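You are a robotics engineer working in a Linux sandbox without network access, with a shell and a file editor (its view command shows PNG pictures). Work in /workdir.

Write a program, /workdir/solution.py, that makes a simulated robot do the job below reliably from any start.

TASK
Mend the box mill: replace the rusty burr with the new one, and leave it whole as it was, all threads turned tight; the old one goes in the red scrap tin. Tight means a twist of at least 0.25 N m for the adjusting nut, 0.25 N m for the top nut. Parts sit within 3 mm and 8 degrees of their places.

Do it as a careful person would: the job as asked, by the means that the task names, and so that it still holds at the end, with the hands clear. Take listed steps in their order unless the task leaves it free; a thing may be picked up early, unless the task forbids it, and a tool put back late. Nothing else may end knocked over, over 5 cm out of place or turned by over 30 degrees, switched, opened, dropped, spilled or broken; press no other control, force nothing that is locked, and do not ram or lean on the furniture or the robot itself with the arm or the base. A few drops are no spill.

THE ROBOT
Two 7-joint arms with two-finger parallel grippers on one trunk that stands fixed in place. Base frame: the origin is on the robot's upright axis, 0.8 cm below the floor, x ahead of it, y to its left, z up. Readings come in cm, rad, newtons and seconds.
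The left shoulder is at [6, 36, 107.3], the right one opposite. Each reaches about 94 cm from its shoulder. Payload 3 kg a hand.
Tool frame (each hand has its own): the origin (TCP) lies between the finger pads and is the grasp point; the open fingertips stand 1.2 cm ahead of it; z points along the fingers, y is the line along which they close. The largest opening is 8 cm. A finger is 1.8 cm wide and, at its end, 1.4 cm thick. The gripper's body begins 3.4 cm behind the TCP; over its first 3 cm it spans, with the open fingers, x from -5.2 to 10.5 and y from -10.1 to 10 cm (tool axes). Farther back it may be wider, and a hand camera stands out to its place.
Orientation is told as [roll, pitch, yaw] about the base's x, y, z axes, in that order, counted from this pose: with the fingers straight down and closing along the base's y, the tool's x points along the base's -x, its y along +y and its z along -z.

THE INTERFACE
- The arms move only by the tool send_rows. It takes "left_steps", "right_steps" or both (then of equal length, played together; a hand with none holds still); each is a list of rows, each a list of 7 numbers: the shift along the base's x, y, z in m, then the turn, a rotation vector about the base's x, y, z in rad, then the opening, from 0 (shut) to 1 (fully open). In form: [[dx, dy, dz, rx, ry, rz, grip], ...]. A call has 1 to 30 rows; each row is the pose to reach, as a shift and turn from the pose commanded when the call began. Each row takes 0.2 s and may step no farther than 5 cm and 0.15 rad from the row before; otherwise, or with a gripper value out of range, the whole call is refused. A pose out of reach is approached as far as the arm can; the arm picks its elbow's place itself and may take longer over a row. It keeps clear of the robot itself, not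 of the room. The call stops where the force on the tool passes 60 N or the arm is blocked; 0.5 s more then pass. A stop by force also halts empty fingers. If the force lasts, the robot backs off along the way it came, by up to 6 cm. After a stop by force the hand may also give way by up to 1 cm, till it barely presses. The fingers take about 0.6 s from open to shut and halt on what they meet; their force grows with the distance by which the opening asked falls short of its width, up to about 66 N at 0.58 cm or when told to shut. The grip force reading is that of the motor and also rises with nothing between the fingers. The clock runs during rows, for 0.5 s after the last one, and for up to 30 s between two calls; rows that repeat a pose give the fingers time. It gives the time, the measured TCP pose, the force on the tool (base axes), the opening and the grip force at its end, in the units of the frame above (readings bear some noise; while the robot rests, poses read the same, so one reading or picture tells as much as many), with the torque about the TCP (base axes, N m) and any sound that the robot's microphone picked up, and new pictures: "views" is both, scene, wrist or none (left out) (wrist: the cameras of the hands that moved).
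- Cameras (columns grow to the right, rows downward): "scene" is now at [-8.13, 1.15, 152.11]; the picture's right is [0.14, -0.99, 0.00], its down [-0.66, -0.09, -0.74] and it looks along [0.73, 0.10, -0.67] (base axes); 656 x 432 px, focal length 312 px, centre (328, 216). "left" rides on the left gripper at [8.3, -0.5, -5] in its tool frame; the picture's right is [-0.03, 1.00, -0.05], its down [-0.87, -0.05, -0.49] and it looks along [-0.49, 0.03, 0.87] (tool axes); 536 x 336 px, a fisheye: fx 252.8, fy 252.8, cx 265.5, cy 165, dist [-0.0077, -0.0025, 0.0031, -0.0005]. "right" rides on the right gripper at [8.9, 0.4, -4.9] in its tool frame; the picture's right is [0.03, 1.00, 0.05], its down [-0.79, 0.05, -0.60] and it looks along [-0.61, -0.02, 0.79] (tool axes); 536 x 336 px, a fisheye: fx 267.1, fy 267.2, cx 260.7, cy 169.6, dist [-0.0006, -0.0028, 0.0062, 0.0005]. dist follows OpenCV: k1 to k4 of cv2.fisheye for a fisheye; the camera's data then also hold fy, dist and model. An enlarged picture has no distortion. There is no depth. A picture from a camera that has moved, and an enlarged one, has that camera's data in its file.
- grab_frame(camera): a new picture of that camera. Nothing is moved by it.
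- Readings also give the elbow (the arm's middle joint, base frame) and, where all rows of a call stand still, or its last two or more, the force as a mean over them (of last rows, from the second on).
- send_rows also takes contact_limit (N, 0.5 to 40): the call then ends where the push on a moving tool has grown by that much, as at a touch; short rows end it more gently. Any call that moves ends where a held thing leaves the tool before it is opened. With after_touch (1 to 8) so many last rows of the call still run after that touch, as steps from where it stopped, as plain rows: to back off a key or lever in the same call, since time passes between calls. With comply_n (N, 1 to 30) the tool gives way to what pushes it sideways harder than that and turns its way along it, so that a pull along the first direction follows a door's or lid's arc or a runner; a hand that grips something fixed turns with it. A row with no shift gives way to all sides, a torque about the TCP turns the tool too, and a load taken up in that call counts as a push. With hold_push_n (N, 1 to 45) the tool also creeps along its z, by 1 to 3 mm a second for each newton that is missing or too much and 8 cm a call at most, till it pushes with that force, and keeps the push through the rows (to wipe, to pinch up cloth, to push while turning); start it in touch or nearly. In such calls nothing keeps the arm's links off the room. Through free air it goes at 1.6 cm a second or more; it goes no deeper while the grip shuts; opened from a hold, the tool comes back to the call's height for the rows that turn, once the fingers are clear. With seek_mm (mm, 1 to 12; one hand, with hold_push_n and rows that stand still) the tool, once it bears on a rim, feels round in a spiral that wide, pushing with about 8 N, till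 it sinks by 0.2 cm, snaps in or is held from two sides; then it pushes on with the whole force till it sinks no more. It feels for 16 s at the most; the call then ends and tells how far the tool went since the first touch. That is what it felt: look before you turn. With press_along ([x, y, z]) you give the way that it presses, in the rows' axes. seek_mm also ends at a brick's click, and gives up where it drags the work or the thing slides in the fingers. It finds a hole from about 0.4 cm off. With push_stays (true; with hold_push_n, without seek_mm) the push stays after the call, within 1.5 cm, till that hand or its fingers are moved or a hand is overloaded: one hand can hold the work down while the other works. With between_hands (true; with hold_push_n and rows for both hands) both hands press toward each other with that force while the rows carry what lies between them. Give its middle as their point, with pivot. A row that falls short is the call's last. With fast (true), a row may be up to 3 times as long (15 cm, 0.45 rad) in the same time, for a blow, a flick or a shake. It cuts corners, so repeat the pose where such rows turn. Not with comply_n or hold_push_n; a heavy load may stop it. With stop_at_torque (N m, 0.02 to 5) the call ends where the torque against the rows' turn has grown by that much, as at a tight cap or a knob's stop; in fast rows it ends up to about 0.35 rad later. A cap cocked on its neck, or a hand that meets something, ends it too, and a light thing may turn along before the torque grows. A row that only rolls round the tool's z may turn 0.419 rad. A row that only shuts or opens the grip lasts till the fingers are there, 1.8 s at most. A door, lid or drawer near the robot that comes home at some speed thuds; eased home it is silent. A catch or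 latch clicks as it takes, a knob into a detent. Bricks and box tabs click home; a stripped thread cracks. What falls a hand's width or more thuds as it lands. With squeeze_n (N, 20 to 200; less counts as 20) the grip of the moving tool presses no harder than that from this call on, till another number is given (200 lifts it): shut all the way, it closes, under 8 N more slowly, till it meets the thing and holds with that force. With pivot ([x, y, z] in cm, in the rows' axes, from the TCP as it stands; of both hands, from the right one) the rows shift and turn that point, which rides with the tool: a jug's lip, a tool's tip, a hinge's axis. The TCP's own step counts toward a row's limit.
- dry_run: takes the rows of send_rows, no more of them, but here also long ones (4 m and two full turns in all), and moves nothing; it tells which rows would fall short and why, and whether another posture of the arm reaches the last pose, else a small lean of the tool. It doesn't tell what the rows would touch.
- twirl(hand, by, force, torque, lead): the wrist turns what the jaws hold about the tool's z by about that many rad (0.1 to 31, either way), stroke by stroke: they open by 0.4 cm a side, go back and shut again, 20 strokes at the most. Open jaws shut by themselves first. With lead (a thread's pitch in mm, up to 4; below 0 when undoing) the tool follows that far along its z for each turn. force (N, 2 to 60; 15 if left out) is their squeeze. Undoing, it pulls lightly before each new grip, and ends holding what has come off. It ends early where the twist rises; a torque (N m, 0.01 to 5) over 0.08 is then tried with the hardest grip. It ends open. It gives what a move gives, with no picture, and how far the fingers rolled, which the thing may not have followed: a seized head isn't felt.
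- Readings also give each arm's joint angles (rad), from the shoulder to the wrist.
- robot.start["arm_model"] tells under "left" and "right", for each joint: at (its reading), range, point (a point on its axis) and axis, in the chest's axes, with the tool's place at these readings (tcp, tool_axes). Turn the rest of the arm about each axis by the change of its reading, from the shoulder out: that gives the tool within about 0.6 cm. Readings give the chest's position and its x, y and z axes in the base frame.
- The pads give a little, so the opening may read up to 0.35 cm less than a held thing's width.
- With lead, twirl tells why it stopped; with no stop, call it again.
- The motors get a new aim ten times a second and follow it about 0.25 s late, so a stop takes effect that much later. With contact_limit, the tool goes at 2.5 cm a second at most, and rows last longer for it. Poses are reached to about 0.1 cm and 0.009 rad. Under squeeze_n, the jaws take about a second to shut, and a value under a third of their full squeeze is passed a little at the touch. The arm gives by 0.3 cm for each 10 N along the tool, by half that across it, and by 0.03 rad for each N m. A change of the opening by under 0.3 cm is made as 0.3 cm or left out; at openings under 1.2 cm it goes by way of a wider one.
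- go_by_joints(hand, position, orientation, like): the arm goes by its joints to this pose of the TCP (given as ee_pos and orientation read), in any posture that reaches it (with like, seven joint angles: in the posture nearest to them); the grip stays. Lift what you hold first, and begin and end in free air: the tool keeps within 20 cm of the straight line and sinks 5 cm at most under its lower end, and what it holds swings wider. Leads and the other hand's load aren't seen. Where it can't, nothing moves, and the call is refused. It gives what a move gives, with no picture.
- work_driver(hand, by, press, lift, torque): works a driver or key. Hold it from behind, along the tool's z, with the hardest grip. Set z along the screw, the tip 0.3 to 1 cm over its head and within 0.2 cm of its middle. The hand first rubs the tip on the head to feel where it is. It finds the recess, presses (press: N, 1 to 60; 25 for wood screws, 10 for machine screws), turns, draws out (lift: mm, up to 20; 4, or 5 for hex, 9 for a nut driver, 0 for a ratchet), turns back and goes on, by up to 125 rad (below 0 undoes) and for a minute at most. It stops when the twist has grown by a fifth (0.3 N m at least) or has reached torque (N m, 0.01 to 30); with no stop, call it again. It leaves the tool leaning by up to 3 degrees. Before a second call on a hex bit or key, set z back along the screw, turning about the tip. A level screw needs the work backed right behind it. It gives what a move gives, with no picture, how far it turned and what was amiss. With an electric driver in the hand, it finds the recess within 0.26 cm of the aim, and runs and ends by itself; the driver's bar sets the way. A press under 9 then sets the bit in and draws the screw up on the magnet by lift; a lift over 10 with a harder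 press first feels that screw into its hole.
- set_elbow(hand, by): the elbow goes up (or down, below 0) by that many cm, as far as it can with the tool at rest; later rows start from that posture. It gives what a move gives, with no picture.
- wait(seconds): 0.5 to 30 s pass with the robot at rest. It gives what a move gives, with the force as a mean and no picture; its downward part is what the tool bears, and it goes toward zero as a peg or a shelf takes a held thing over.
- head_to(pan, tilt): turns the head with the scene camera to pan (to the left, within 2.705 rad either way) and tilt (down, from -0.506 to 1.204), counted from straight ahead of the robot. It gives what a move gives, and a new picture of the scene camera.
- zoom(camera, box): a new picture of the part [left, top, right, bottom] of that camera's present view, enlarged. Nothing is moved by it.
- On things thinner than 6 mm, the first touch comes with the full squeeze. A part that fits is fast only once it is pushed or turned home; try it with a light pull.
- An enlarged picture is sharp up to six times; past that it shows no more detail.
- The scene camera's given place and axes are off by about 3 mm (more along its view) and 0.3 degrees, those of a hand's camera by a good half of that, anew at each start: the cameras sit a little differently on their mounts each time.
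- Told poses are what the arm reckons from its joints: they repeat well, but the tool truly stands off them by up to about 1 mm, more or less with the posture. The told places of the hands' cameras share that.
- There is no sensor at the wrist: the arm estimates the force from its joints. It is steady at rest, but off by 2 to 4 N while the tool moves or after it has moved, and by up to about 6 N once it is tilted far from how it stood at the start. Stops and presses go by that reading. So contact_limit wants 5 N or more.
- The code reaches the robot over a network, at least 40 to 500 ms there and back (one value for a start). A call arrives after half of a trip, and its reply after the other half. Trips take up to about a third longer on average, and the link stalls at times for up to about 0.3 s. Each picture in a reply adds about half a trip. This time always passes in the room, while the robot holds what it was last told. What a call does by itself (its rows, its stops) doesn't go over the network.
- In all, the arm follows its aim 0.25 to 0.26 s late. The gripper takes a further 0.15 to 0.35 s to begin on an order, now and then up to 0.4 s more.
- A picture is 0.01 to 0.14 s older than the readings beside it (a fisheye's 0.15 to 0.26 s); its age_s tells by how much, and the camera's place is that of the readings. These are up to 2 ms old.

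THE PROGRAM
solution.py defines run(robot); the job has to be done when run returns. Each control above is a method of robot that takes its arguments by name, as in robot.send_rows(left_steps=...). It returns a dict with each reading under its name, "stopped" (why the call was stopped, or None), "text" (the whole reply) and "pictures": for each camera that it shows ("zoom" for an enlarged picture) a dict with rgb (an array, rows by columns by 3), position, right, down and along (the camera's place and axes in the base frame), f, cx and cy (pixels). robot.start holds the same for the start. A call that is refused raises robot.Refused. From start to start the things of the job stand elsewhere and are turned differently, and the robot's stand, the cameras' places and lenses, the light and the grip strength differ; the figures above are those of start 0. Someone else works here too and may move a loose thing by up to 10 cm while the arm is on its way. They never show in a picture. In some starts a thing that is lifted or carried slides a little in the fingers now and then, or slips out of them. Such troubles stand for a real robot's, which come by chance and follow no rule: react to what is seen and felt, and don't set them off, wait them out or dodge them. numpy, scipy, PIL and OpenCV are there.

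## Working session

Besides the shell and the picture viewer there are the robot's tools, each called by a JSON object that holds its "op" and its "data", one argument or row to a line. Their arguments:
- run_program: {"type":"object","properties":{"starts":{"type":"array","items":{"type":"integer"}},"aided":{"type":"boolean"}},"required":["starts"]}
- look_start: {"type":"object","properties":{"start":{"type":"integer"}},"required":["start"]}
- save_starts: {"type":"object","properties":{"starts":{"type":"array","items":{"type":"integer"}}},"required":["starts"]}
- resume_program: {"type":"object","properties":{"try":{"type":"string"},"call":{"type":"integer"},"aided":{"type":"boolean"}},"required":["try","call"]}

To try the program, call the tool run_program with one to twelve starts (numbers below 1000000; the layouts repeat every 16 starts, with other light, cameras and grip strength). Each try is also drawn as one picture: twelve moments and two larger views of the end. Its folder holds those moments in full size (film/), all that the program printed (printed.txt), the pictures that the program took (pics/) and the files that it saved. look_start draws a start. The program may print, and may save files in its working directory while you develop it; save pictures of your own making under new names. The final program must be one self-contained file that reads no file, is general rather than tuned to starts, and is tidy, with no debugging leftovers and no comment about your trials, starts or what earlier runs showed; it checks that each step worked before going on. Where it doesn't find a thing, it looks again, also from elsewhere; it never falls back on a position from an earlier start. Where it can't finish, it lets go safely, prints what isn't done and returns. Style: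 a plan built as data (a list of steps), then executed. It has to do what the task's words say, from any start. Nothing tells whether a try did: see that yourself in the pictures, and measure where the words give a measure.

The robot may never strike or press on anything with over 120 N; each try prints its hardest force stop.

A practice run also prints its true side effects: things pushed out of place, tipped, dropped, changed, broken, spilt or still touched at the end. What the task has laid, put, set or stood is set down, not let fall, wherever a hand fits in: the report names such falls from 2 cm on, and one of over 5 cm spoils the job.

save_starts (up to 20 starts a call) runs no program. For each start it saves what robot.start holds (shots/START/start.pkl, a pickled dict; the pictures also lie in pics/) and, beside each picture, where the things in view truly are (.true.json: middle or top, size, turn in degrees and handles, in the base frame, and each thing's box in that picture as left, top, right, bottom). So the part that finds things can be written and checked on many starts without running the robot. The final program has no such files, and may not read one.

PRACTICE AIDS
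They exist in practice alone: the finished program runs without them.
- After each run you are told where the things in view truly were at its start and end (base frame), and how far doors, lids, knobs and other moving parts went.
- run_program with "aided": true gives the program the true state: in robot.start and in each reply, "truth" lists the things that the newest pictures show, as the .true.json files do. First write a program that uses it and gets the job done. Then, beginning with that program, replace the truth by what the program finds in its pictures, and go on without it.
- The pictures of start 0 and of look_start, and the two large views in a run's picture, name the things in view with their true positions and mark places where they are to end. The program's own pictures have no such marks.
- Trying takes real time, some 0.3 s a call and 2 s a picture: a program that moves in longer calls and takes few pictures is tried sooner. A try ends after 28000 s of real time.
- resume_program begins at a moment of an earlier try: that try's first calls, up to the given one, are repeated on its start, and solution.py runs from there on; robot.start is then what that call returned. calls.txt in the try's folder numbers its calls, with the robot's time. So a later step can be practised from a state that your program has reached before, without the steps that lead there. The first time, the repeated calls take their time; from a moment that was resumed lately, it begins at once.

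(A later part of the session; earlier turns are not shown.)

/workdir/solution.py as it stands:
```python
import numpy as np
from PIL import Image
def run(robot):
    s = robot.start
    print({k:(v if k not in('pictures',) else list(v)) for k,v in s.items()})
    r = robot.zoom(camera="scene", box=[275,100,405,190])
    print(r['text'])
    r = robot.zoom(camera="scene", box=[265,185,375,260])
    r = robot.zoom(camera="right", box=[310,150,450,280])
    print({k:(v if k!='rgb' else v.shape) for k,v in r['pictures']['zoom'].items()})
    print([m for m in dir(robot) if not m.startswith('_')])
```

View /workdir/pics/all0.png

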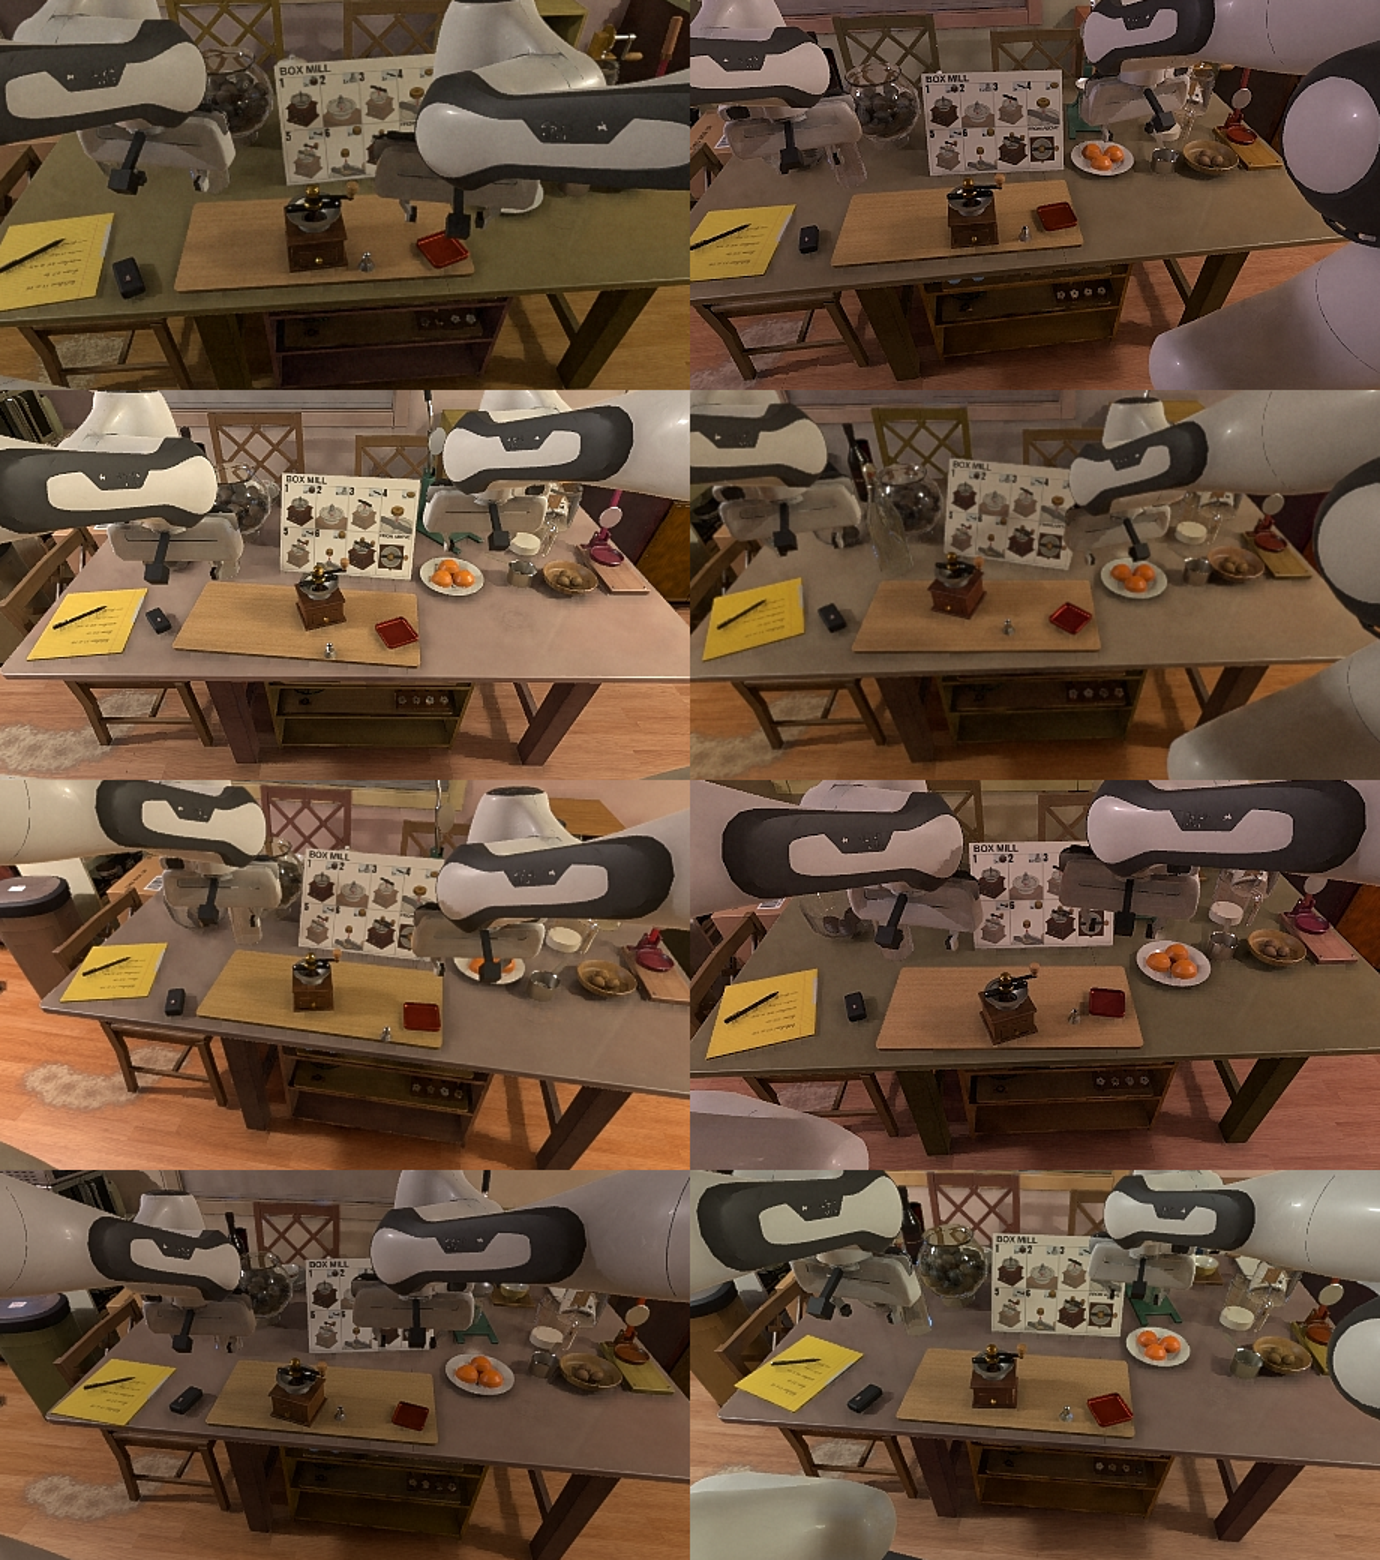

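View /workdir/pics/all1.png

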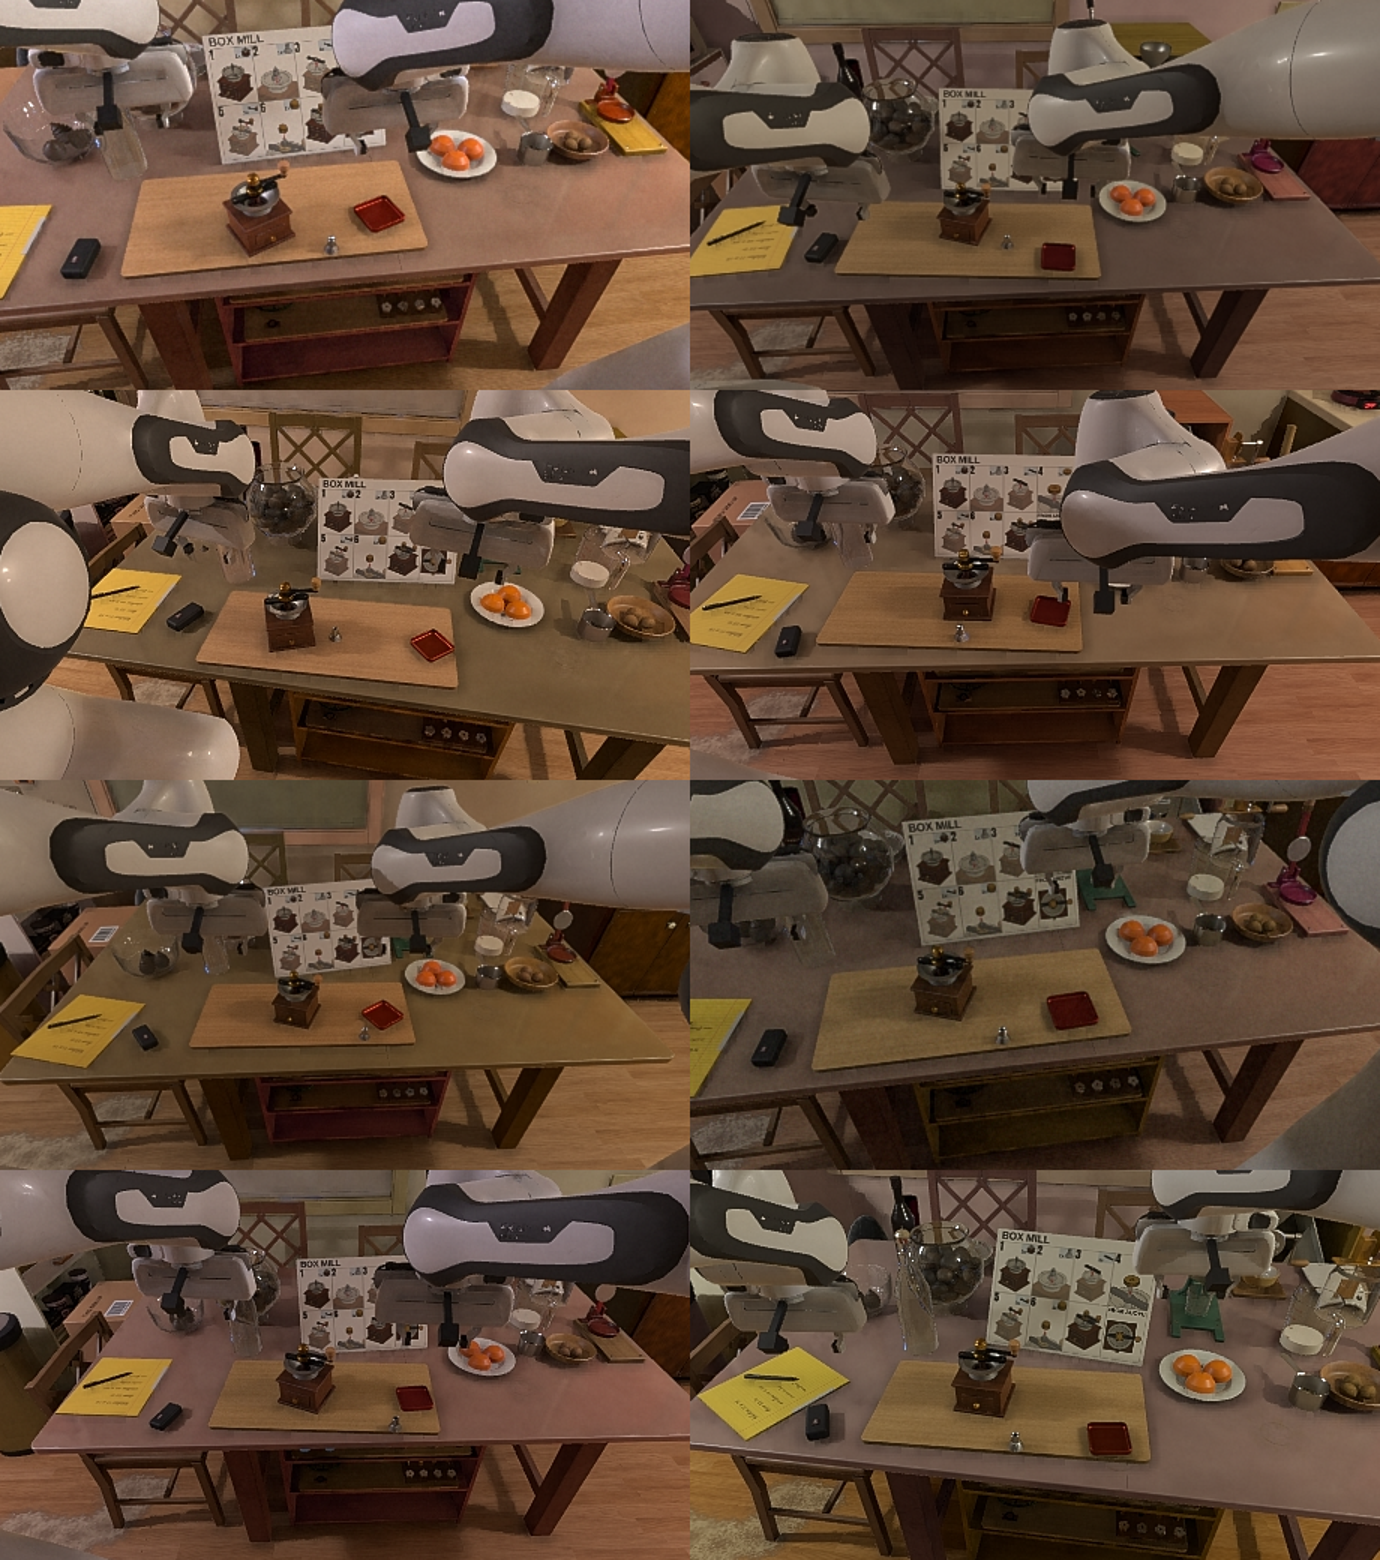

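```bash
mkdir -p /workdir/dev; cd /workdir; cat > dev/lib0.py <<'EOF'
import numpy as np, cv2, json
from scipy.spatial.transform import Rotation as Rot
R0=np.diag([-1.,1,-1])
def Rz(a): return Rot.from_rotvec([0,0,a]).as_matrix()
def down(yaw): return Rz(yaw)@R0
def project(cam,P):
    P=np.atleast_2d(P)-np.asarray(cam['position'])
    x,y,z=P@np.asarray(cam['right']),P@np.asarray(cam['down']),P@np.asarray(cam['along'])
    if cam.get('model')=='fisheye':
        r=np.hypot(x,y); th=np.arctan2(r,z); k=cam['dist']
        d=th*(1+k[0]*th**2+k[1]*th**4+k[2]*th**6+k[3]*th**8)/np.maximum(r,1e-9)
        return np.c_[cam['cx']+cam['f']*x*d,cam['cy']+cam['fy']*y*d]
    return np.c_[cam['cx']+cam['f']*x/z,cam['cy']+cam['f']*y/z]
class Bot:
    def __init__(s,robot):
        s.r=robot; s.last=robot.start; s.truth={}; s.note(robot.start); s.grip={h:min(1,robot.start[h+'_width']/8) if robot.start[h+'_gripper_force']<3 else 0 for h in('left','right')}
        s.mount={}
    def note(s,r):
        if 'left_ee_pos' in r: s.last=r
        for t in r.get('truth',[]) or []:
            if 'centre' in t: s.truth[t['name']]=t
        return r
    def pos(s,h): return np.array(s.last[h+'_ee_pos'])
    def rot(s,h): return Rot.from_euler('xyz',s.last[h+'_orientation']).as_matrix()@R0
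    def say(s,h,tag=''):
        r=s.last
        extra=[l for l in r['text'].split('\n') if not l.startswith(('left_','right_','chest','head pan','t:'))]
        print(tag,'t',r['t'],'p',r[h+'_ee_pos'],'o',r[h+'_orientation'],'F',r[h+'_wrist_force'],'T',r[h+'_wrist_torque'],'w',r[h+'_width'],r[h+'_gripper_force'],'q7',r[h+'_joint angles'][6],'|',' '.join(extra))
    def rows(s,h,rows,**k):
        return s.note(s.r.send_rows(**{h+'_steps':[[float(v) for v in r] for r in rows]},**k))
    def move(s,h,p=None,R=None,grip=None,step=3.,turn=.14,hold=0,**k):
        if grip is not None: s.grip[h]=grip
        d=np.zeros(3) if p is None else np.asarray(p,float)-s.pos(h)
        w=np.zeros(3) if R is None else Rot.from_matrix(R@s.rot(h).T).as_rotvec()
        n=int(max(1,np.ceil(np.linalg.norm(d)/step),np.ceil(np.linalg.norm(w)/turn)))
        n=min(n,30-hold)
        rows=[[*(d*i/n/100),*(w*i/n),s.grip[h]] for i in range(1,n+1)]
        return s.rows(h,rows+[rows[-1]]*hold,**k)
    def by(s,h,d,**k): return s.move(h,s.pos(h)+np.asarray(d,float),**k)
    def cam(s,h):
        if h not in s.mount:
            r=s.note(s.r.grab_frame(camera=h)); c=dict(r['pictures'][h]); R=s.rot(h)
            m={k:v for k,v in c.items() if k!='rgb'}
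            m['position']=R.T@(np.asarray(c['position'])-s.pos(h))
            for k in('right','down','along'): m[k]=R.T@np.asarray(c[k])
            s.mount[h]=m
        m=dict(s.mount[h]); R=s.rot(h)
        m['position']=s.pos(h)+R@m['position']
        for k in('right','down','along'): m[k]=R@m[k]
        return m
    def zoom(s,h,P,rad):
        if h=='scene':
            if 'scene' not in s.mount: s.mount['scene']=s.note(s.r.grab_frame(camera=h))['pictures'][h]
            c=s.mount['scene']; W,H=656,432
        else: c=s.cam(h); W,H=536,336
        u,v=project(c,P)[0]; a=rad*c['f']/np.linalg.norm(np.asarray(P)-c['position'])
        box=[int(max(0,u-a)),int(max(0,v-a)),int(min(W,u+a)),int(min(H,v+a))]
        return s.note(s.r.zoom(camera=h,box=box))['pictures']['zoom']
    def T(s,*names):
        s.note(s.r.grab_frame(camera='scene'))
        for n in names:
            t=s.truth[n]; print('   ',n,t['centre'],t['yaw'],t['tilt'],t['foot_top_z'])
EOF
cat > dev/mont.py <<'EOF'
import sys,glob
from PIL import Image,ImageDraw
out=sys.argv[1]; cols=int(sys.argv[2]); w=int(sys.argv[3]); fs=sys.argv[4:]
ims=[Image.open(f).convert('RGB') for f in fs]
ims=[im.resize((int(im.width*w/max(im.size)),int(im.height*w/max(im.size))),Image.LANCZOS) for im in ims]
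h=max(i.height for i in ims)
M=Image.new('RGB',(cols*w,h*((len(ims)+cols-1)//cols)))
for i,im in enumerate(ims):
    ImageDraw.Draw(im).text((2,2),'/'.join(fs[i].replace('pics/','').split('/')[-2:])[:-4],fill=(0,255,255))
    M.paste(im,(i%cols*w,i//cols*h))
M.save(out)
EOF
cat > dev/e1.py <<'EOF'
def run(robot):
    b=Bot(robot); h='left'
    N=np.array(b.truth['top nut']['centre'])
    b.move(h,[N[0],N[1],106],down(0)); b.say(h)
    b.zoom(h,N-[0,0,3],9)
    b.move(h,[N[0],N[1],99],down(0.3)); b.say(h)
    b.r.grab_frame(camera=h)
    b.zoom(h,N-[0,0,2],4)
    # level view
    R=Rz(0.3)@Rot.from_rotvec([0,-0.75,0]).as_matrix()@R0
    b.move(h,[N[0]-8,N[1]-2.5,102],R); b.say(h)
    b.move(h,[N[0]-6,N[1]-2,97],R); b.say(h)
    b.r.grab_frame(camera=h)
    b.zoom(h,N-[0,0,3],5)
    b.zoom(h,N-[-1,4,1],6)
    b.move(h,[N[0]-8,N[1]-2.5,102],R)
    b.move(h,[N[0],N[1],102],down(0.3),grip=.5); b.say(h)
    b.move(h,[N[0],N[1],95.3],down(0.3),step=1.5); b.say(h)
    b.move(h,[N[0],N[1],95.3],down(0.3),step=1.5); b.say(h)
    b.zoom(h,N,4)
    b.move(h,grip=0,squeeze_n=30); b.say(h)
    b.zoom(h,N,4)
    b.note(robot.twirl(hand=h,by=-3,force=30,lead=-1.5)); b.say(h)
    b.T('top nut','wooden box mill','box mill handle')
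    b.note(robot.twirl(hand=h,by=-6,force=30,lead=-1.5)); b.say(h)
    b.T('top nut','wooden box mill','box mill handle')
    b.zoom(h,N,4)
EOF
cat dev/lib0.py dev/e1.py > solution.py
```

```text
(no output)
```

{"op": "run_program", "data": {
  "starts": [0],
  "aided": true
}}

```text
start 0: the program ran to its end; ended at 69 s after 23 calls; force stops 0; side effects: the hand isn't clear of mill handle; picture: runs/003_start0/film.png
truly, at the start (base frame, cm): wooden box mill middle [62.5, 16.7, 86.3], turned -73.0 degrees; new burr middle [59.4, 5.3, 79.8], turned 20.0 degrees; mill bridge middle [63.0, 16.9, 90.5], turned -73.0 degrees; box mill handle middle [64.2, 12.9, 93.8], turned -73.0 degrees; adjusting nut middle [63.0, 16.9, 91.5], turned -73.0 degrees; top nut middle [63.0, 16.9, 94.8], turned 178.0 degrees; rusty burr middle [63.0, 16.9, 88.1], turned -73.0 degrees; red scrap tin top [65.9, -10.7, 78.4], turned 123.0 degrees; measure button middle [47.8, 52.8, 79.8], slid to -0.0 (shut 0.0, open 0.3); laser measure middle [49.3, 54.0, 78.2], turned 38.0 degrees; red scrap tin middle [65.9, -10.7, 78.8], turned 33.0 degrees
truly, at the end (base frame, cm): wooden box mill middle [62.5, 16.8, 86.3], turned -73.0 degrees; new burr middle [59.4, 5.3, 79.8], turned 20.0 degrees; mill bridge middle [63.0, 16.9, 90.5], turned -73.0 degrees; box mill handle middle [64.3, 13.0, 93.8], turned -71.0 degrees; adjusting nut middle [63.0, 16.9, 91.5], turned -73.0 degrees; top nut middle [63.0, 16.9, 95.0], turned -25.0 degrees; rusty burr middle [63.0, 16.9, 88.1], turned -73.0 degrees; red scrap tin top [65.9, -10.7, 78.4], turned 123.0 degrees; mending board middle [67.6, 15.8, 77.4], turned -78.0 degrees; red scrap tin middle [65.9, -10.7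, 78.8], turned 33.0 degrees; glass water bottle middle [84.0, 48.1, 91.8], turned 66.0 degrees; box mill leaflet middle [100.9, 11.4, 90.1], turned -73.0 degrees; measure button middle [47.8, 52.8, 79.8], slid to -0.0 (shut 0.0, open 0.3); laser measure middle [49.3, 54.0, 78.2], turned 38.0 degrees
truly, parts that move: measure button slides from 0 (shut) to 3 (open) mm: -0 at the start, -0 to -0 on the way, -0 at the end; wire bail turns from 0 (shut) to 115 (open) degrees: 0 at the start, 0 to 0 on the way, 0 at the end
 t 2.6 p [62.98, 16.87, 106.01] o [0.002, 0.002, 0.0] F [0.1, -0.9, 1.8] T [-0.15, -0.04, -0.06] w 8.0 0.1 q7 0.351 | left joints allow a turn about the tool's z of: [4.014, -1.745]
 t 4.1 p [62.99, 16.92, 98.95] o [0.002, -0.005, 0.302] F [0.1, -1.8, 2.0] T [-0.02, 0.17, 0.06] w 8.0 0.0 q7 0.66 | left joints allow a turn about the tool's z of: [4.887, -1.396]
 t 6.2 p [54.99, 14.43, 102.05] o [0.0, -0.747, 0.295] F [0.1, 2.3, 2.5] T [-0.23, 0.1, -0.33] w 8.0 0.1 q7 1.763 | left joints allow a turn about the tool's z of: [5.411, -0.175]
 t 7.2 p [57.05, 14.95, 96.99] o [0.0, -0.754, 0.298] F [0.1, 0.8, 1.3] T [-0.18, 0.19, -0.2] w 8.0 0.0 q7 1.955 | left joints allow a turn about the tool's z of: [5.585, 0.0]
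 t 10.4 p [63.04, 16.81, 102.15] o [-0.005, -0.001, 0.3] F [-0.2, -0.8, 0.7] T [-0.11, 0.15, 0.05] w 4.0 0.1 q7 0.641 | left joints allow a turn about the tool's z of: [4.363, -1.396]
 t 12.0 p [63.02, 16.95, 95.24] o [-0.003, -0.001, 0.3] F [1.0, -0.8, 0.3] T [-0.19, 0.21, 0.22] w 4.0 0.1 q7 0.649 | left joints allow a turn about the tool's z of: [4.887, -1.571]
 t 12.8 p [62.92, 16.85, 95.22] o [0.005, -0.001, 0.3] F [1.1, -1.8, 0.4] T [-0.06, 0.21, 0.16] w 4.0 0.0 q7 0.66 | left joints allow a turn about the tool's z of: [4.887, -1.396]
 t 14.7 p [62.91, 16.88, 95.23] o [0.005, -0.002, 0.302] F [1.3, -1.5, 0.7] T [-0.08, 0.22, 0.15] w 2.39 25.4 q7 0.66 | left joints allow a turn about the tool's z of: [4.887, -1.396]
 t 33.9 p [62.94, 16.82, 95.32] o [0.007, -0.002, 1.206] F [0.1, -0.8, 1.7] T [-0.18, 0.23, 0.05] w 3.77 0.2 q7 1.532 | fingers rolled: -3.002 strokes: 2
    top nut [63.0, 16.9, 94.9] -10.0 0 [93.7, 96.0]
    wooden box mill [62.5, 16.8, 86.3] -73.0 0 [78.0, 94.7]
    box mill handle [64.3, 13.0, 93.8] -72.0 8 [91.0, 96.6]
 t 68.7 p [62.91, 16.87, 95.45] o [0.005, 0.002, 0.923] F [-0.3, -0.7, 0.7] T [-0.11, 0.15, 0.07] w 3.86 0.1 q7 1.251 | fingers rolled: -6.004 strokes: 3
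    top nut [63.0, 16.9, 95.0] -25.0 0 [93.9, 96.1]
    wooden box mill [62.5, 16.8, 86.3] -73.0 0 [78.0, 94.7]
    box mill handle [64.3, 13.0, 93.8] -71.0 8 [91.0, 96.6]
```

```bash
cd /workdir; ls runs/003_start0/pics/*.png | xargs -n1 basename | tr '\n' ' '; python3 dev/mont.py pics/m.png 3 480 $(ls runs/003_start0/pics/*zoom.png | head -6)
```

```text
000_left.png 000_right.png 000_scene.png 002_left.png 003_zoom.png 005_left.png 006_zoom.png 010_left.png 011_zoom.png 012_zoom.png 018_zoom.png 020_zoom.png 023_scene.png 026_scene.png 027_zoom.png 
```

View /workdir/pics/m.png

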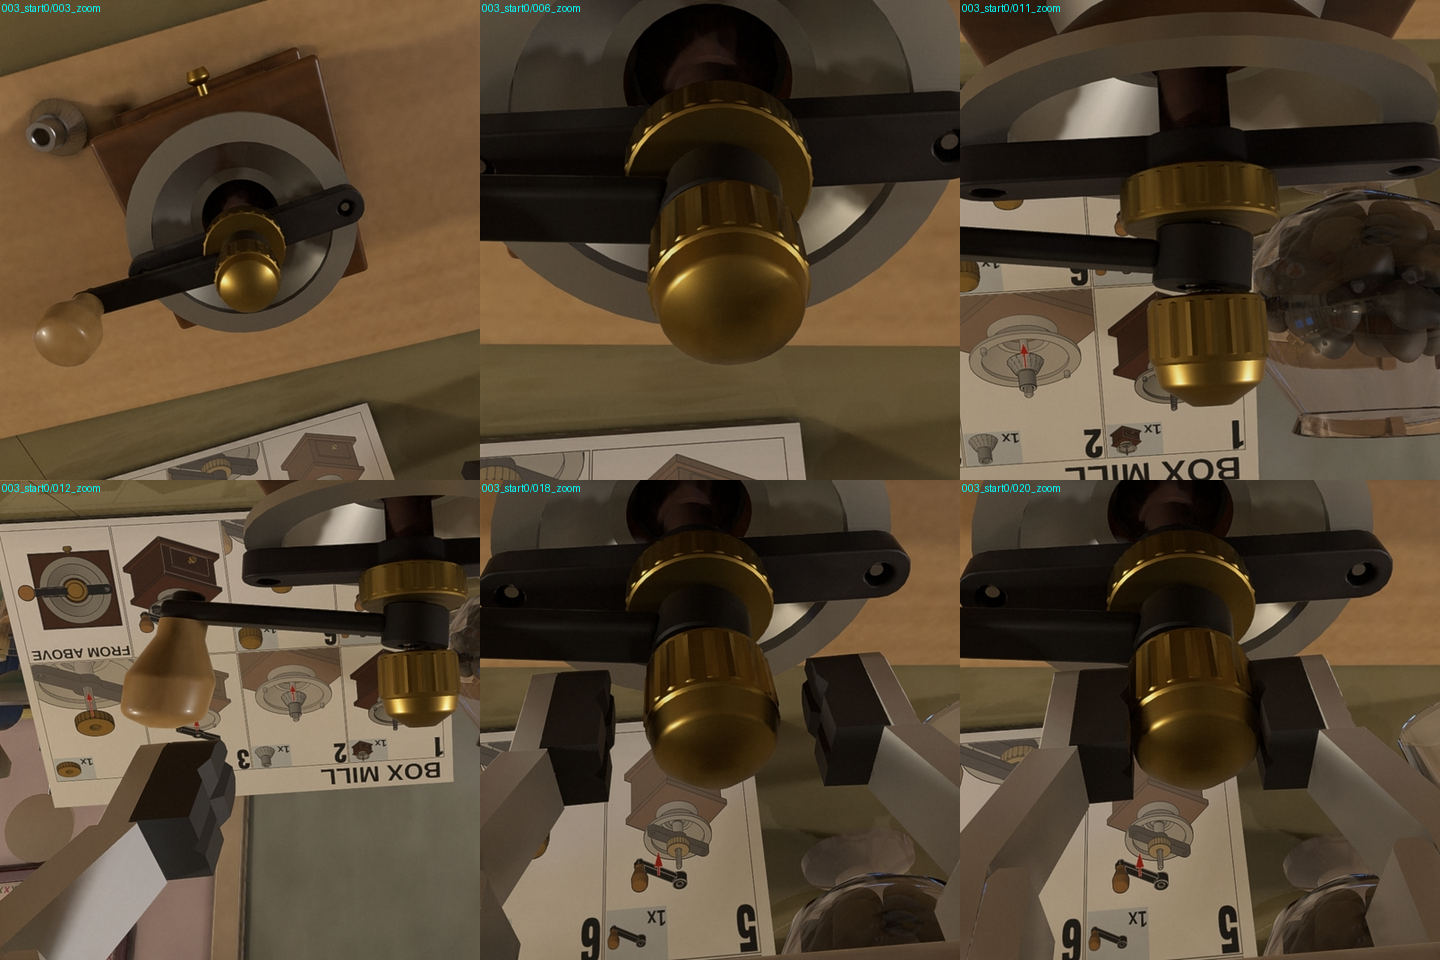

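```bash
cd /workdir; tail -5 runs/003_start0/calls.txt | cut -c1-200; sed -i "s/l.startswith(('left_','right_',/l.startswith(('left_','right_','left joints','right joints',/" dev/lib0.py; cat > dev/e1.py <<'EOF'
def run(robot):
    b=Bot(robot); h='left'
    b.T('top nut')
    N=np.array(b.truth['top nut']['centre'])
    for i in range(3):
        r=b.note(robot.twirl(hand=h,by=-25,force=20,lead=-1.5)); b.say(h)
        print({k:v for k,v in r.items() if not k.startswith(('left_','right_','text','truth','chest'))})
        b.T('top nut','wooden box mill','box mill handle')
        if r[h+'_gripper_force']>5: break
    b.grip[h]=0
    b.by(h,[0,0,3],step=1); b.say(h)
    b.zoom(h,N,4)
    b.T('top nut')
    b.move(h,[58,36,99],down(.3)); 
    b.move(h,[58,36,81],down(.3)); b.say(h)
    b.by(h,[0,0,-3],step=.2,contact_limit=6); b.say(h)
    b.T('top nut')
    b.move(h,grip=.55); b.by(h,[0,0,4]); b.T('top nut')
    b.zoom(h,b.truth['top nut']['centre'],3)
    b.by(h,[0,0,17])
    b.move(h,[N[0]+7,N[1]+2,100],down(.3)); b.say(h)
    b.zoom(h,N-[0,0,1],2.5)
    b.zoom(h,N-[-1,4,1],7)
    b.move(h,[N[0],N[1],98],down(.3)); b.say(h)
    b.zoom(h,N-[0,0,1],2.5)
EOF
cat dev/lib0.py dev/e1.py > solution.py
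```

```text
19 33.9 s twirl
20 34.0 s grab_frame
21 68.7 s twirl
22 68.8 s grab_frame
23 69.0 s zoom
```

{"op": "resume_program", "data": {
  "try": "003_start0",
  "call": 23,
  "aided": true
}}

```text
start 0: the program crashed; ended at 277 s after 19 calls; force stops 0; side effects: none; picture: runs/004_start0/film.png
truly, at the start (base frame, cm): wooden box mill middle [62.5, 16.7, 86.3], turned -73.0 degrees; new burr middle [59.4, 5.3, 79.8], turned 20.0 degrees; mill bridge middle [63.0, 16.9, 90.5], turned -73.0 degrees; box mill handle middle [64.2, 12.9, 93.8], turned -73.0 degrees; adjusting nut middle [63.0, 16.9, 91.5], turned -73.0 degrees; top nut middle [63.0, 16.9, 94.8], turned 178.0 degrees; rusty burr middle [63.0, 16.9, 88.1], turned -73.0 degrees; red scrap tin top [65.9, -10.7, 78.4], turned 123.0 degrees; measure button middle [47.8, 52.8, 79.8], slid to -0.0 (shut 0.0, open 0.3); laser measure middle [49.3, 54.0, 78.2], turned 38.0 degrees; red scrap tin middle [65.9, -10.7, 78.8], turned 33.0 degrees
truly, at the end (base frame, cm): wooden box mill middle [62.5, 16.8, 86.3], turned -73.0 degrees; new burr middle [59.4, 5.3, 79.8], turned 20.0 degrees; mill bridge middle [62.9, 16.9, 90.5], turned -73.0 degrees; box mill handle middle [64.5, 13.1, 93.8], turned -68.0 degrees; adjusting nut middle [62.9, 16.9, 91.5], turned -73.0 degrees; top nut middle [62.9, 16.9, 95.4], turned -124.0 degrees; rusty burr middle [62.9, 16.9, 88.1], turned -73.0 degrees; red scrap tin top [65.9, -10.7, 78.4], turned 123.0 degrees; measure button middle [47.8, 52.8, 79.8], slid to -0.0 (shut 0.0, open 0.3); laser measure middle [49.3, 54.0, 78.2], turned 38.0 degrees; mending board middle [67.6, 15.8, 77.4], turned -78.0 degrees; glass water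 bottle middle [84.0, 48.1, 91.8], turned 66.0 degrees; wire bail middle [84.0, 48.1, 106.1], turned to 0.0 degrees (shut 0.0, open 115.0); bottle stopper middle [84.0, 48.1, 106.7], turned 66.0 degrees; yellow legal pad middle [52.8, 74.5, 77.1], turned 20.0 degrees; red scrap tin middle [65.9, -10.7, 78.8], turned 33.0 degrees
truly, parts that move: measure button slides from 0 (shut) to 3 (open) mm: -0 at the start, -0 to -0 on the way, -0 at the end; wire bail turns from 0 (shut) to 115 (open) degrees: 0 at the start, 0 to 0 on the way, 0 at the end
93.8] -69.0 8 [91.0, 96.6]
 t 206.6 p [62.97, 16.9, 96.07] o [-0.011, -0.002, -0.655] F [-0.3, -1.2, 0.1] T [0.0, -0.02, 0.08] w 3.82 0.0 q7 -0.293 | fingers rolled: -10.455 strokes: 6
{'stopped': None, 't': 206.6, 'head pan, tilt': [0.14, 0.737], 'fingers rolled': -10.455, 'strokes': 6, 'pictures': {}}
    top nut [63.0, 16.9, 95.4] -122.0 0 [94.2, 96.5]
    wooden box mill [62.5, 16.8, 86.3] -73.0 0 [78.0, 94.7]
    box mill handle [64.5, 13.1, 93.8] -68.0 8 [90.9, 96.6]
 t 265.0 p [62.98, 16.88, 96.12] o [-0.001, -0.012, -0.765] F [0.8, -1.0, 2.0] T [-0.14, 0.04, 0.04] w 3.94 0.0 q7 -0.398 | fingers rolled: -3.037 strokes: 7 stopped: it turns too hard, or the strokes slip, at about 1.09 N m
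{'stopped': 'it turns too hard, or the strokes slip, at about 1.09 N m', 't': 265.0, 'head pan, tilt': [0.14, 0.737], 'fingers rolled': -3.037, 'strokes': 7, 'pictures': {}}
    top nut [62.9, 16.9, 95.4] -124.0 0 [94.2, 96.5]
    wooden box mill [62.5, 16.8, 86.3] -73.0 0 [78.0, 94.7]
    box mill handle [64.5, 13.1, 93.8] -68.0 8 [90.9, 96.6]
 t 266.4 p [62.97, 16.88, 99.13] o [-0.002, -0.014, -0.764] F [0.0, -1.2, 0.4] T [-0.06, -0.02, 0.08] w 2.36 0.1 q7 -0.407 | 
    top nut [62.9, 16.9, 95.4] -124.0 0 [94.2, 96.5]
 t 271.0 p [58.02, 36.04, 81.0] o [0.005, 0.004, 0.298] F [1.0, -1.9, 0.7] T [0.0, 0.11, 0.15] w 0.0 0.1 q7 0.307 | 
 t 273.8 p [57.97, 36.05, 79.23] o [0.005, 0.004, 0.298] F [-0.8, -1.3, 1.3] T [-0.17, -0.09, 0.1] w 0.0 0.0 q7 0.307 | stopped in row 11 (left hand): the force on the tool changed by as much as was asked; the commanded pose now lies on the row's line, as far along as the tool got
    top nut [62.9, 16.9, 95.4] -124.0 0 [94.2, 96.5]
    top nut [62.9, 16.9, 95.4] -124.0 0 [94.2, 96.5]
Traceback (most recent call last):
  File "solution.py", line 81, in run
    b.zoom(h,b.truth['top nut']['centre'],3)
    ~~~~~~^^^^^^^^^^^^^^^^^^^^^^^^^^^^^^^^^^
  File "solution.py", line 58, in zoom
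    return s.note(s.r.zoom(camera=h,box=box))['pictures']['zoom']
                  ~~~~~~~~^^^^^^^^^^^^^^^^^^
Refused: 351 is not a number from 0 to 336
```

```bash
cd /workdir; head -8 runs/004_start0/printed.txt; cat runs/004_start0/calls.txt | tail -22 | tr '\n' ';'; ls runs/004_start0/pics/*zoom.png
```

```text
    top nut [63.0, 16.9, 95.0] -25.0 0 [93.9, 96.1]
 t 133.0 p [62.97, 16.91, 95.81] o [0.004, 0.004, 1.458] F [0.3, -1.6, 0.7] T [-0.08, 0.06, -0.04] w 3.83 0.1 q7 1.761 | fingers rolled: -13.09 strokes: 5
{'stopped': None, 't': 133.0, 'head pan, tilt': [0.14, 0.737], 'fingers rolled': -13.09, 'strokes': 5, 'pictures': {}}
    top nut [63.0, 16.9, 95.3] 10.0 0 [94.1, 96.4]
    wooden box mill [62.5, 16.8, 86.3] -73.0 0 [78.0, 94.7]
    box mill handle [64.4, 13.0, 93.8] -69.0 8 [91.0, 96.6]
 t 206.6 p [62.97, 16.9, 96.07] o [-0.011, -0.002, -0.655] F [-0.3, -1.2, 0.1] T [0.0, -0.02, 0.08] w 3.82 0.0 q7 -0.293 | fingers rolled: -10.455 strokes: 6
{'stopped': None, 't': 206.6, 'head pan, tilt': [0.14, 0.737], 'fingers rolled': -10.455, 'strokes': 6, 'pictures': {}}
20 34.0 s grab_frame;21 68.7 s twirl;22 68.8 s grab_frame;23 69.0 s zoom;24 69.1 s grab_frame;25 133.0 s twirl;26 133.1 s grab_frame;27 206.6 s twirl;28 206.7 s grab_frame;29 265.0 s twirl;30 265.1 s grab_frame;31 266.4 s send_rows;32 266.5 s grab_frame;33 266.6 s zoom;34 266.8 s grab_frame;35 269.0 s send_rows;36 271.0 s send_rows;37 273.8 s send_rows;38 273.9 s grab_frame;39 275.3 s send_rows;40 276.3 s send_rows;41 276.4 s grab_frame;runs/004_start0/pics/028_zoom.png
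runs/004_start0/pics/041_zoom.png
```

```bash
cd /workdir; python3 dev/mont.py pics/m.png 3 400 runs/004_start0/pics/028_zoom.png runs/004_start0/pics/041_zoom.png $(ls runs/004_start0/film/*.png | sed -n 10p)
```

```text
(no output)
```

View /workdir/pics/m.png

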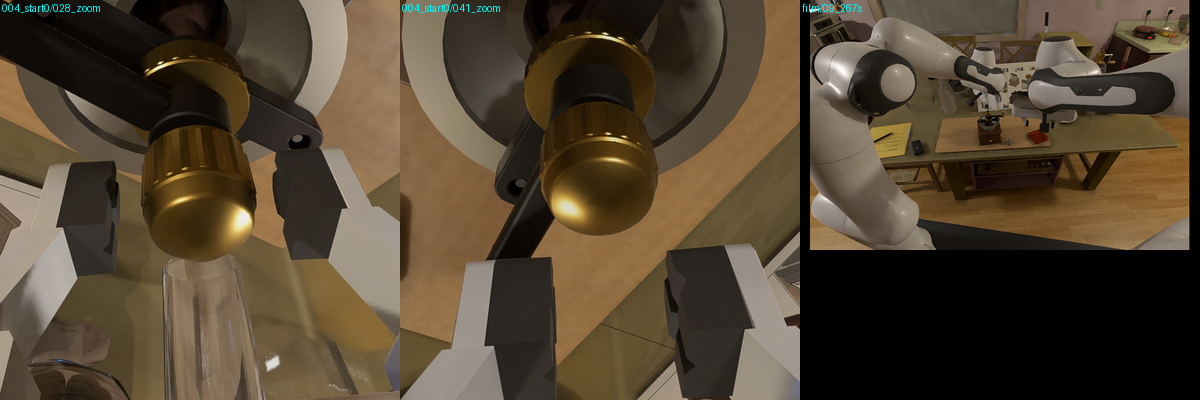

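```bash
cd /workdir; cat > dev/e1.py <<'EOF'
def roll(b,h,a,dz=0,step=.3,**k):
    n=int(np.ceil(abs(a)/step))
    return b.rows(h,[[0,0,dz*i/n/100,0,0,a*i/n,b.grip[h]] for i in range(1,n+1)],**k)
def run(robot):
    b=Bot(robot); h='left'
    b.move(h,[62.95,16.9,95.6],down(-.76),grip=.5); b.say(h)
    b.move(h,grip=0,squeeze_n=30); b.say(h)
    b.by(h,[0,0,.5],step=.05,contact_limit=6); b.say(h,'pull')
    b.T('top nut','wooden box mill')
    b.by(h,[0,0,-.6],step=.05,contact_limit=8); b.say(h,'push')
    b.T('top nut','wooden box mill')
    b.move(h,grip=.5);b.move(h,[62.95,16.9,95.6],down(-.76)); b.move(h,grip=0); b.say(h)
    for i in range(4):
        roll(b,h,.5); b.say(h); b.T('top nut','wooden box mill')
    b.by(h,[0,0,.5],step=.05,contact_limit=6); b.say(h,'pull')
    b.T('top nut','wooden box mill')
EOF
cat dev/lib0.py dev/e1.py > solution.py
```

```text
(no output)
```

{"op": "resume_program", "data": {
  "try": "004_start0",
  "call": 30,
  "aided": true
}}

```text
start 0: the program ran to its end; ended at 285 s after 19 calls; force stops 0; side effects: mill nut is still touched; picture: runs/005_start0/film.png
truly, at the start (base frame, cm): wooden box mill middle [62.5, 16.7, 86.3], turned -73.0 degrees; new burr middle [59.4, 5.3, 79.8], turned 20.0 degrees; mill bridge middle [63.0, 16.9, 90.5], turned -73.0 degrees; box mill handle middle [64.2, 12.9, 93.8], turned -73.0 degrees; adjusting nut middle [63.0, 16.9, 91.5], turned -73.0 degrees; top nut middle [63.0, 16.9, 94.8], turned 178.0 degrees; rusty burr middle [63.0, 16.9, 88.1], turned -73.0 degrees; red scrap tin top [65.9, -10.7, 78.4], turned 123.0 degrees; measure button middle [47.8, 52.8, 79.8], slid to -0.0 (shut 0.0, open 0.3); laser measure middle [49.3, 54.0, 78.2], turned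 38.0 degrees; red scrap tin middle [65.9, -10.7, 78.8], turned 33.0 degrees
truly, at the end (base frame, cm): wooden box mill middle [62.5, 16.8, 86.3], turned -73.0 degrees; new burr middle [59.4, 5.3, 79.8], turned 20.0 degrees; mill bridge middle [62.9, 16.9, 90.5], turned -73.0 degrees; box mill handle middle [64.5, 13.1, 93.8], turned -68.0 degrees; adjusting nut middle [62.9, 16.9, 91.5], turned -73.0 degrees; top nut middle [62.9, 16.9, 95.8], turned -9.0 degrees; rusty burr middle [62.9, 16.9, 88.1], turned -73.0 degrees; red scrap tin top [65.9, -10.7, 78.4], turned 123.0 degrees; mending board middle [67.6, 15.8, 77.4], turned -78.0 degrees; red scrap tin middle [65.9, -10.7, 78.8], turned 33.0 degrees; glass water bottle middle [84.0, 48.1, 91.8], turned 66.0 degrees; box mill leaflet middle [100.9, 11.4, 90.1], turned -73.0 degrees; measure button middle [47.8, 52.8, 79.8], slid to -0.0 (shut 0.0, open 0.3); laser measure middle [49.3, 54.0, 78.2], turned 38.0 degrees
truly, parts that move: measure button slides from 0 (shut) to 3 (open) mm: -0 at the start, -0 to -0 on the way, -0 at the end
 t 266.0 p [62.97, 16.95, 95.6] o [-0.003, 0.0, -0.764] F [0.6, -0.8, 0.8] T [-0.18, 0.0, 0.03] w 3.94 0.0 q7 -0.394 | 
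 t 267.8 p [62.95, 16.9, 95.59] o [-0.004, 0.0, -0.756] F [0.4, -1.6, 0.2] T [-0.13, 0.02, 0.0] w 2.49 25.9 q7 -0.386 | 
pull t 270.4 p [62.97, 16.88, 96.09] o [-0.004, 0.0, -0.756] F [-0.8, -0.9, 1.1] T [-0.15, -0.12, -0.01] w 2.49 25.9 q7 -0.386 | 
    top nut [63.0, 16.9, 95.8] -123.0 0 [94.7, 97.0]
    wooden box mill [62.5, 16.8, 86.3] -73.0 0 [78.0, 94.7]
push t 273.5 p [62.95, 16.9, 95.57] o [-0.004, 0.0, -0.756] F [-0.7, -1.6, 3.7] T [-0.06, -0.13, 0.04] w 2.49 25.4 q7 -0.384 | 
    top nut [63.0, 16.9, 95.4] -123.0 0 [94.2, 96.5]
    wooden box mill [62.5, 16.8, 86.3] -73.0 0 [78.0, 94.7]
 t 277.7 p [62.92, 16.88, 95.61] o [0.0, -0.001, -0.765] F [-0.2, -1.9, 1.1] T [0.03, -0.09, -0.06] w 2.48 25.1 q7 -0.391 | 
 t 278.7 p [62.91, 16.92, 95.61] o [0.005, 0.002, -0.265] F [0.1, -1.2, 0.9] T [-0.15, 0.02, 0.02] w 2.48 25.6 q7 0.098 | 
    top nut [62.9, 16.9, 95.4] -95.0 0 [94.2, 96.5]
    wooden box mill [62.5, 16.8, 86.3] -73.0 0 [78.0, 94.7]
 t 279.9 p [62.92, 16.93, 95.61] o [0.004, 0.0, 0.238] F [-0.8, 0.2, 2.1] T [-0.19, 0.02, 0.06] w 2.48 25.7 q7 0.583 | 
    top nut [62.9, 16.9, 95.4] -66.0 0 [94.2, 96.5]
    wooden box mill [62.5, 16.8, 86.3] -73.0 0 [78.0, 94.7]
 t 281.1 p [62.93, 16.93, 95.61] o [0.002, 0.0, 0.74] F [-0.1, -1.7, 0.6] T [-0.09, 0.03, 0.11] w 2.48 25.1 q7 1.068 | 
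    top nut [63.0, 16.9, 95.4] -37.0 0 [94.2, 96.5]
    wooden box mill [62.5, 16.8, 86.3] -73.0 0 [78.0, 94.7]
 t 282.3 p [62.92, 16.89, 95.61] o [0.003, -0.002, 1.237] F [0.1, -1.5, 0.3] T [-0.04, -0.01, 0.2] w 2.48 25.6 q7 1.552 | 
    top nut [63.0, 16.9, 95.4] -9.0 0 [94.2, 96.5]
    wooden box mill [62.5, 16.8, 86.3] -73.0 0 [78.0, 94.7]
pull t 285.0 p [62.93, 16.94, 96.06] o [0.002, -0.002, 1.237] F [0.7, -1.6, -1.1] T [-0.04, 0.05, 0.12] w 2.48 25.5 q7 1.552 | 
    top nut [62.9, 16.9, 95.8] -9.0 0 [94.7, 96.9]
    wooden box mill [62.5, 16.8, 86.3] -73.0 0 [78.0, 94.7]
```

```bash
cd /workdir; tail -1 runs/005_start0/calls.txt; cat >> dev/lib0.py <<'EOF'
def roll(b,h,a,dz=0,step=.3,**k):
    n=int(np.ceil(abs(a)/step))
    return b.rows(h,[[0,0,dz*i/n/100,0,0,a*i/n,b.grip[h]] for i in range(1,n+1)],**k)
EOF
cat > dev/e1.py <<'EOF'
def run(robot):
    b=Bot(robot); h='left'; b.grip[h]=0
    N=np.array([62.95,16.9,94.8])
    b.by(h,[0,0,3],step=1); b.say(h)
    b.zoom(h,b.pos(h),3)
    b.move(h,[58,36,99],down(.3)); 
    b.move(h,[58,36,81],down(.3)); b.say(h)
    b.by(h,[0,0,-3],step=.2,contact_limit=6); b.say(h)
    b.T('top nut')
    b.move(h,grip=.55); b.by(h,[0,0,4]); b.T('top nut')
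    b.zoom(h,b.truth['top nut']['centre'],3)
    b.by(h,[0,0,17])
    b.move(h,[N[0]+7,N[1]+2,100],down(.3)); b.say(h)
    b.zoom(h,N-[0,0,1],2)
    b.zoom(h,N-[-1,4,1],7)
    b.move(h,[N[0],N[1],98],down(.3)); b.say(h)
    b.zoom(h,N-[0,0,1],2)
    b.T('box mill handle')
    a=np.radians(b.truth['box mill handle']['yaw']); u=np.array([np.cos(a),np.sin(a),0])
    G=N+4*u
    b.move(h,[G[0],G[1],99],down(a),grip=.4); b.say(h)
    b.move(h,[G[0],G[1],92.9],down(a),grip=.4,step=1); b.say(h)
    b.zoom(h,b.pos(h),6)
    b.zoom('scene',b.pos(h),10)
    b.move(h,grip=0,squeeze_n=40); b.say(h);b.T('box mill handle')
    b.by(h,[0,0,3.5],step=.3,contact_limit=10); b.say(h);b.T('box mill handle','wooden box mill')
    b.zoom(h,b.pos(h),6)
    b.zoom('scene',b.pos(h),10)
EOF
cat dev/lib0.py dev/e1.py > solution.py
```

```text
49 285.1 s grab_frame
```

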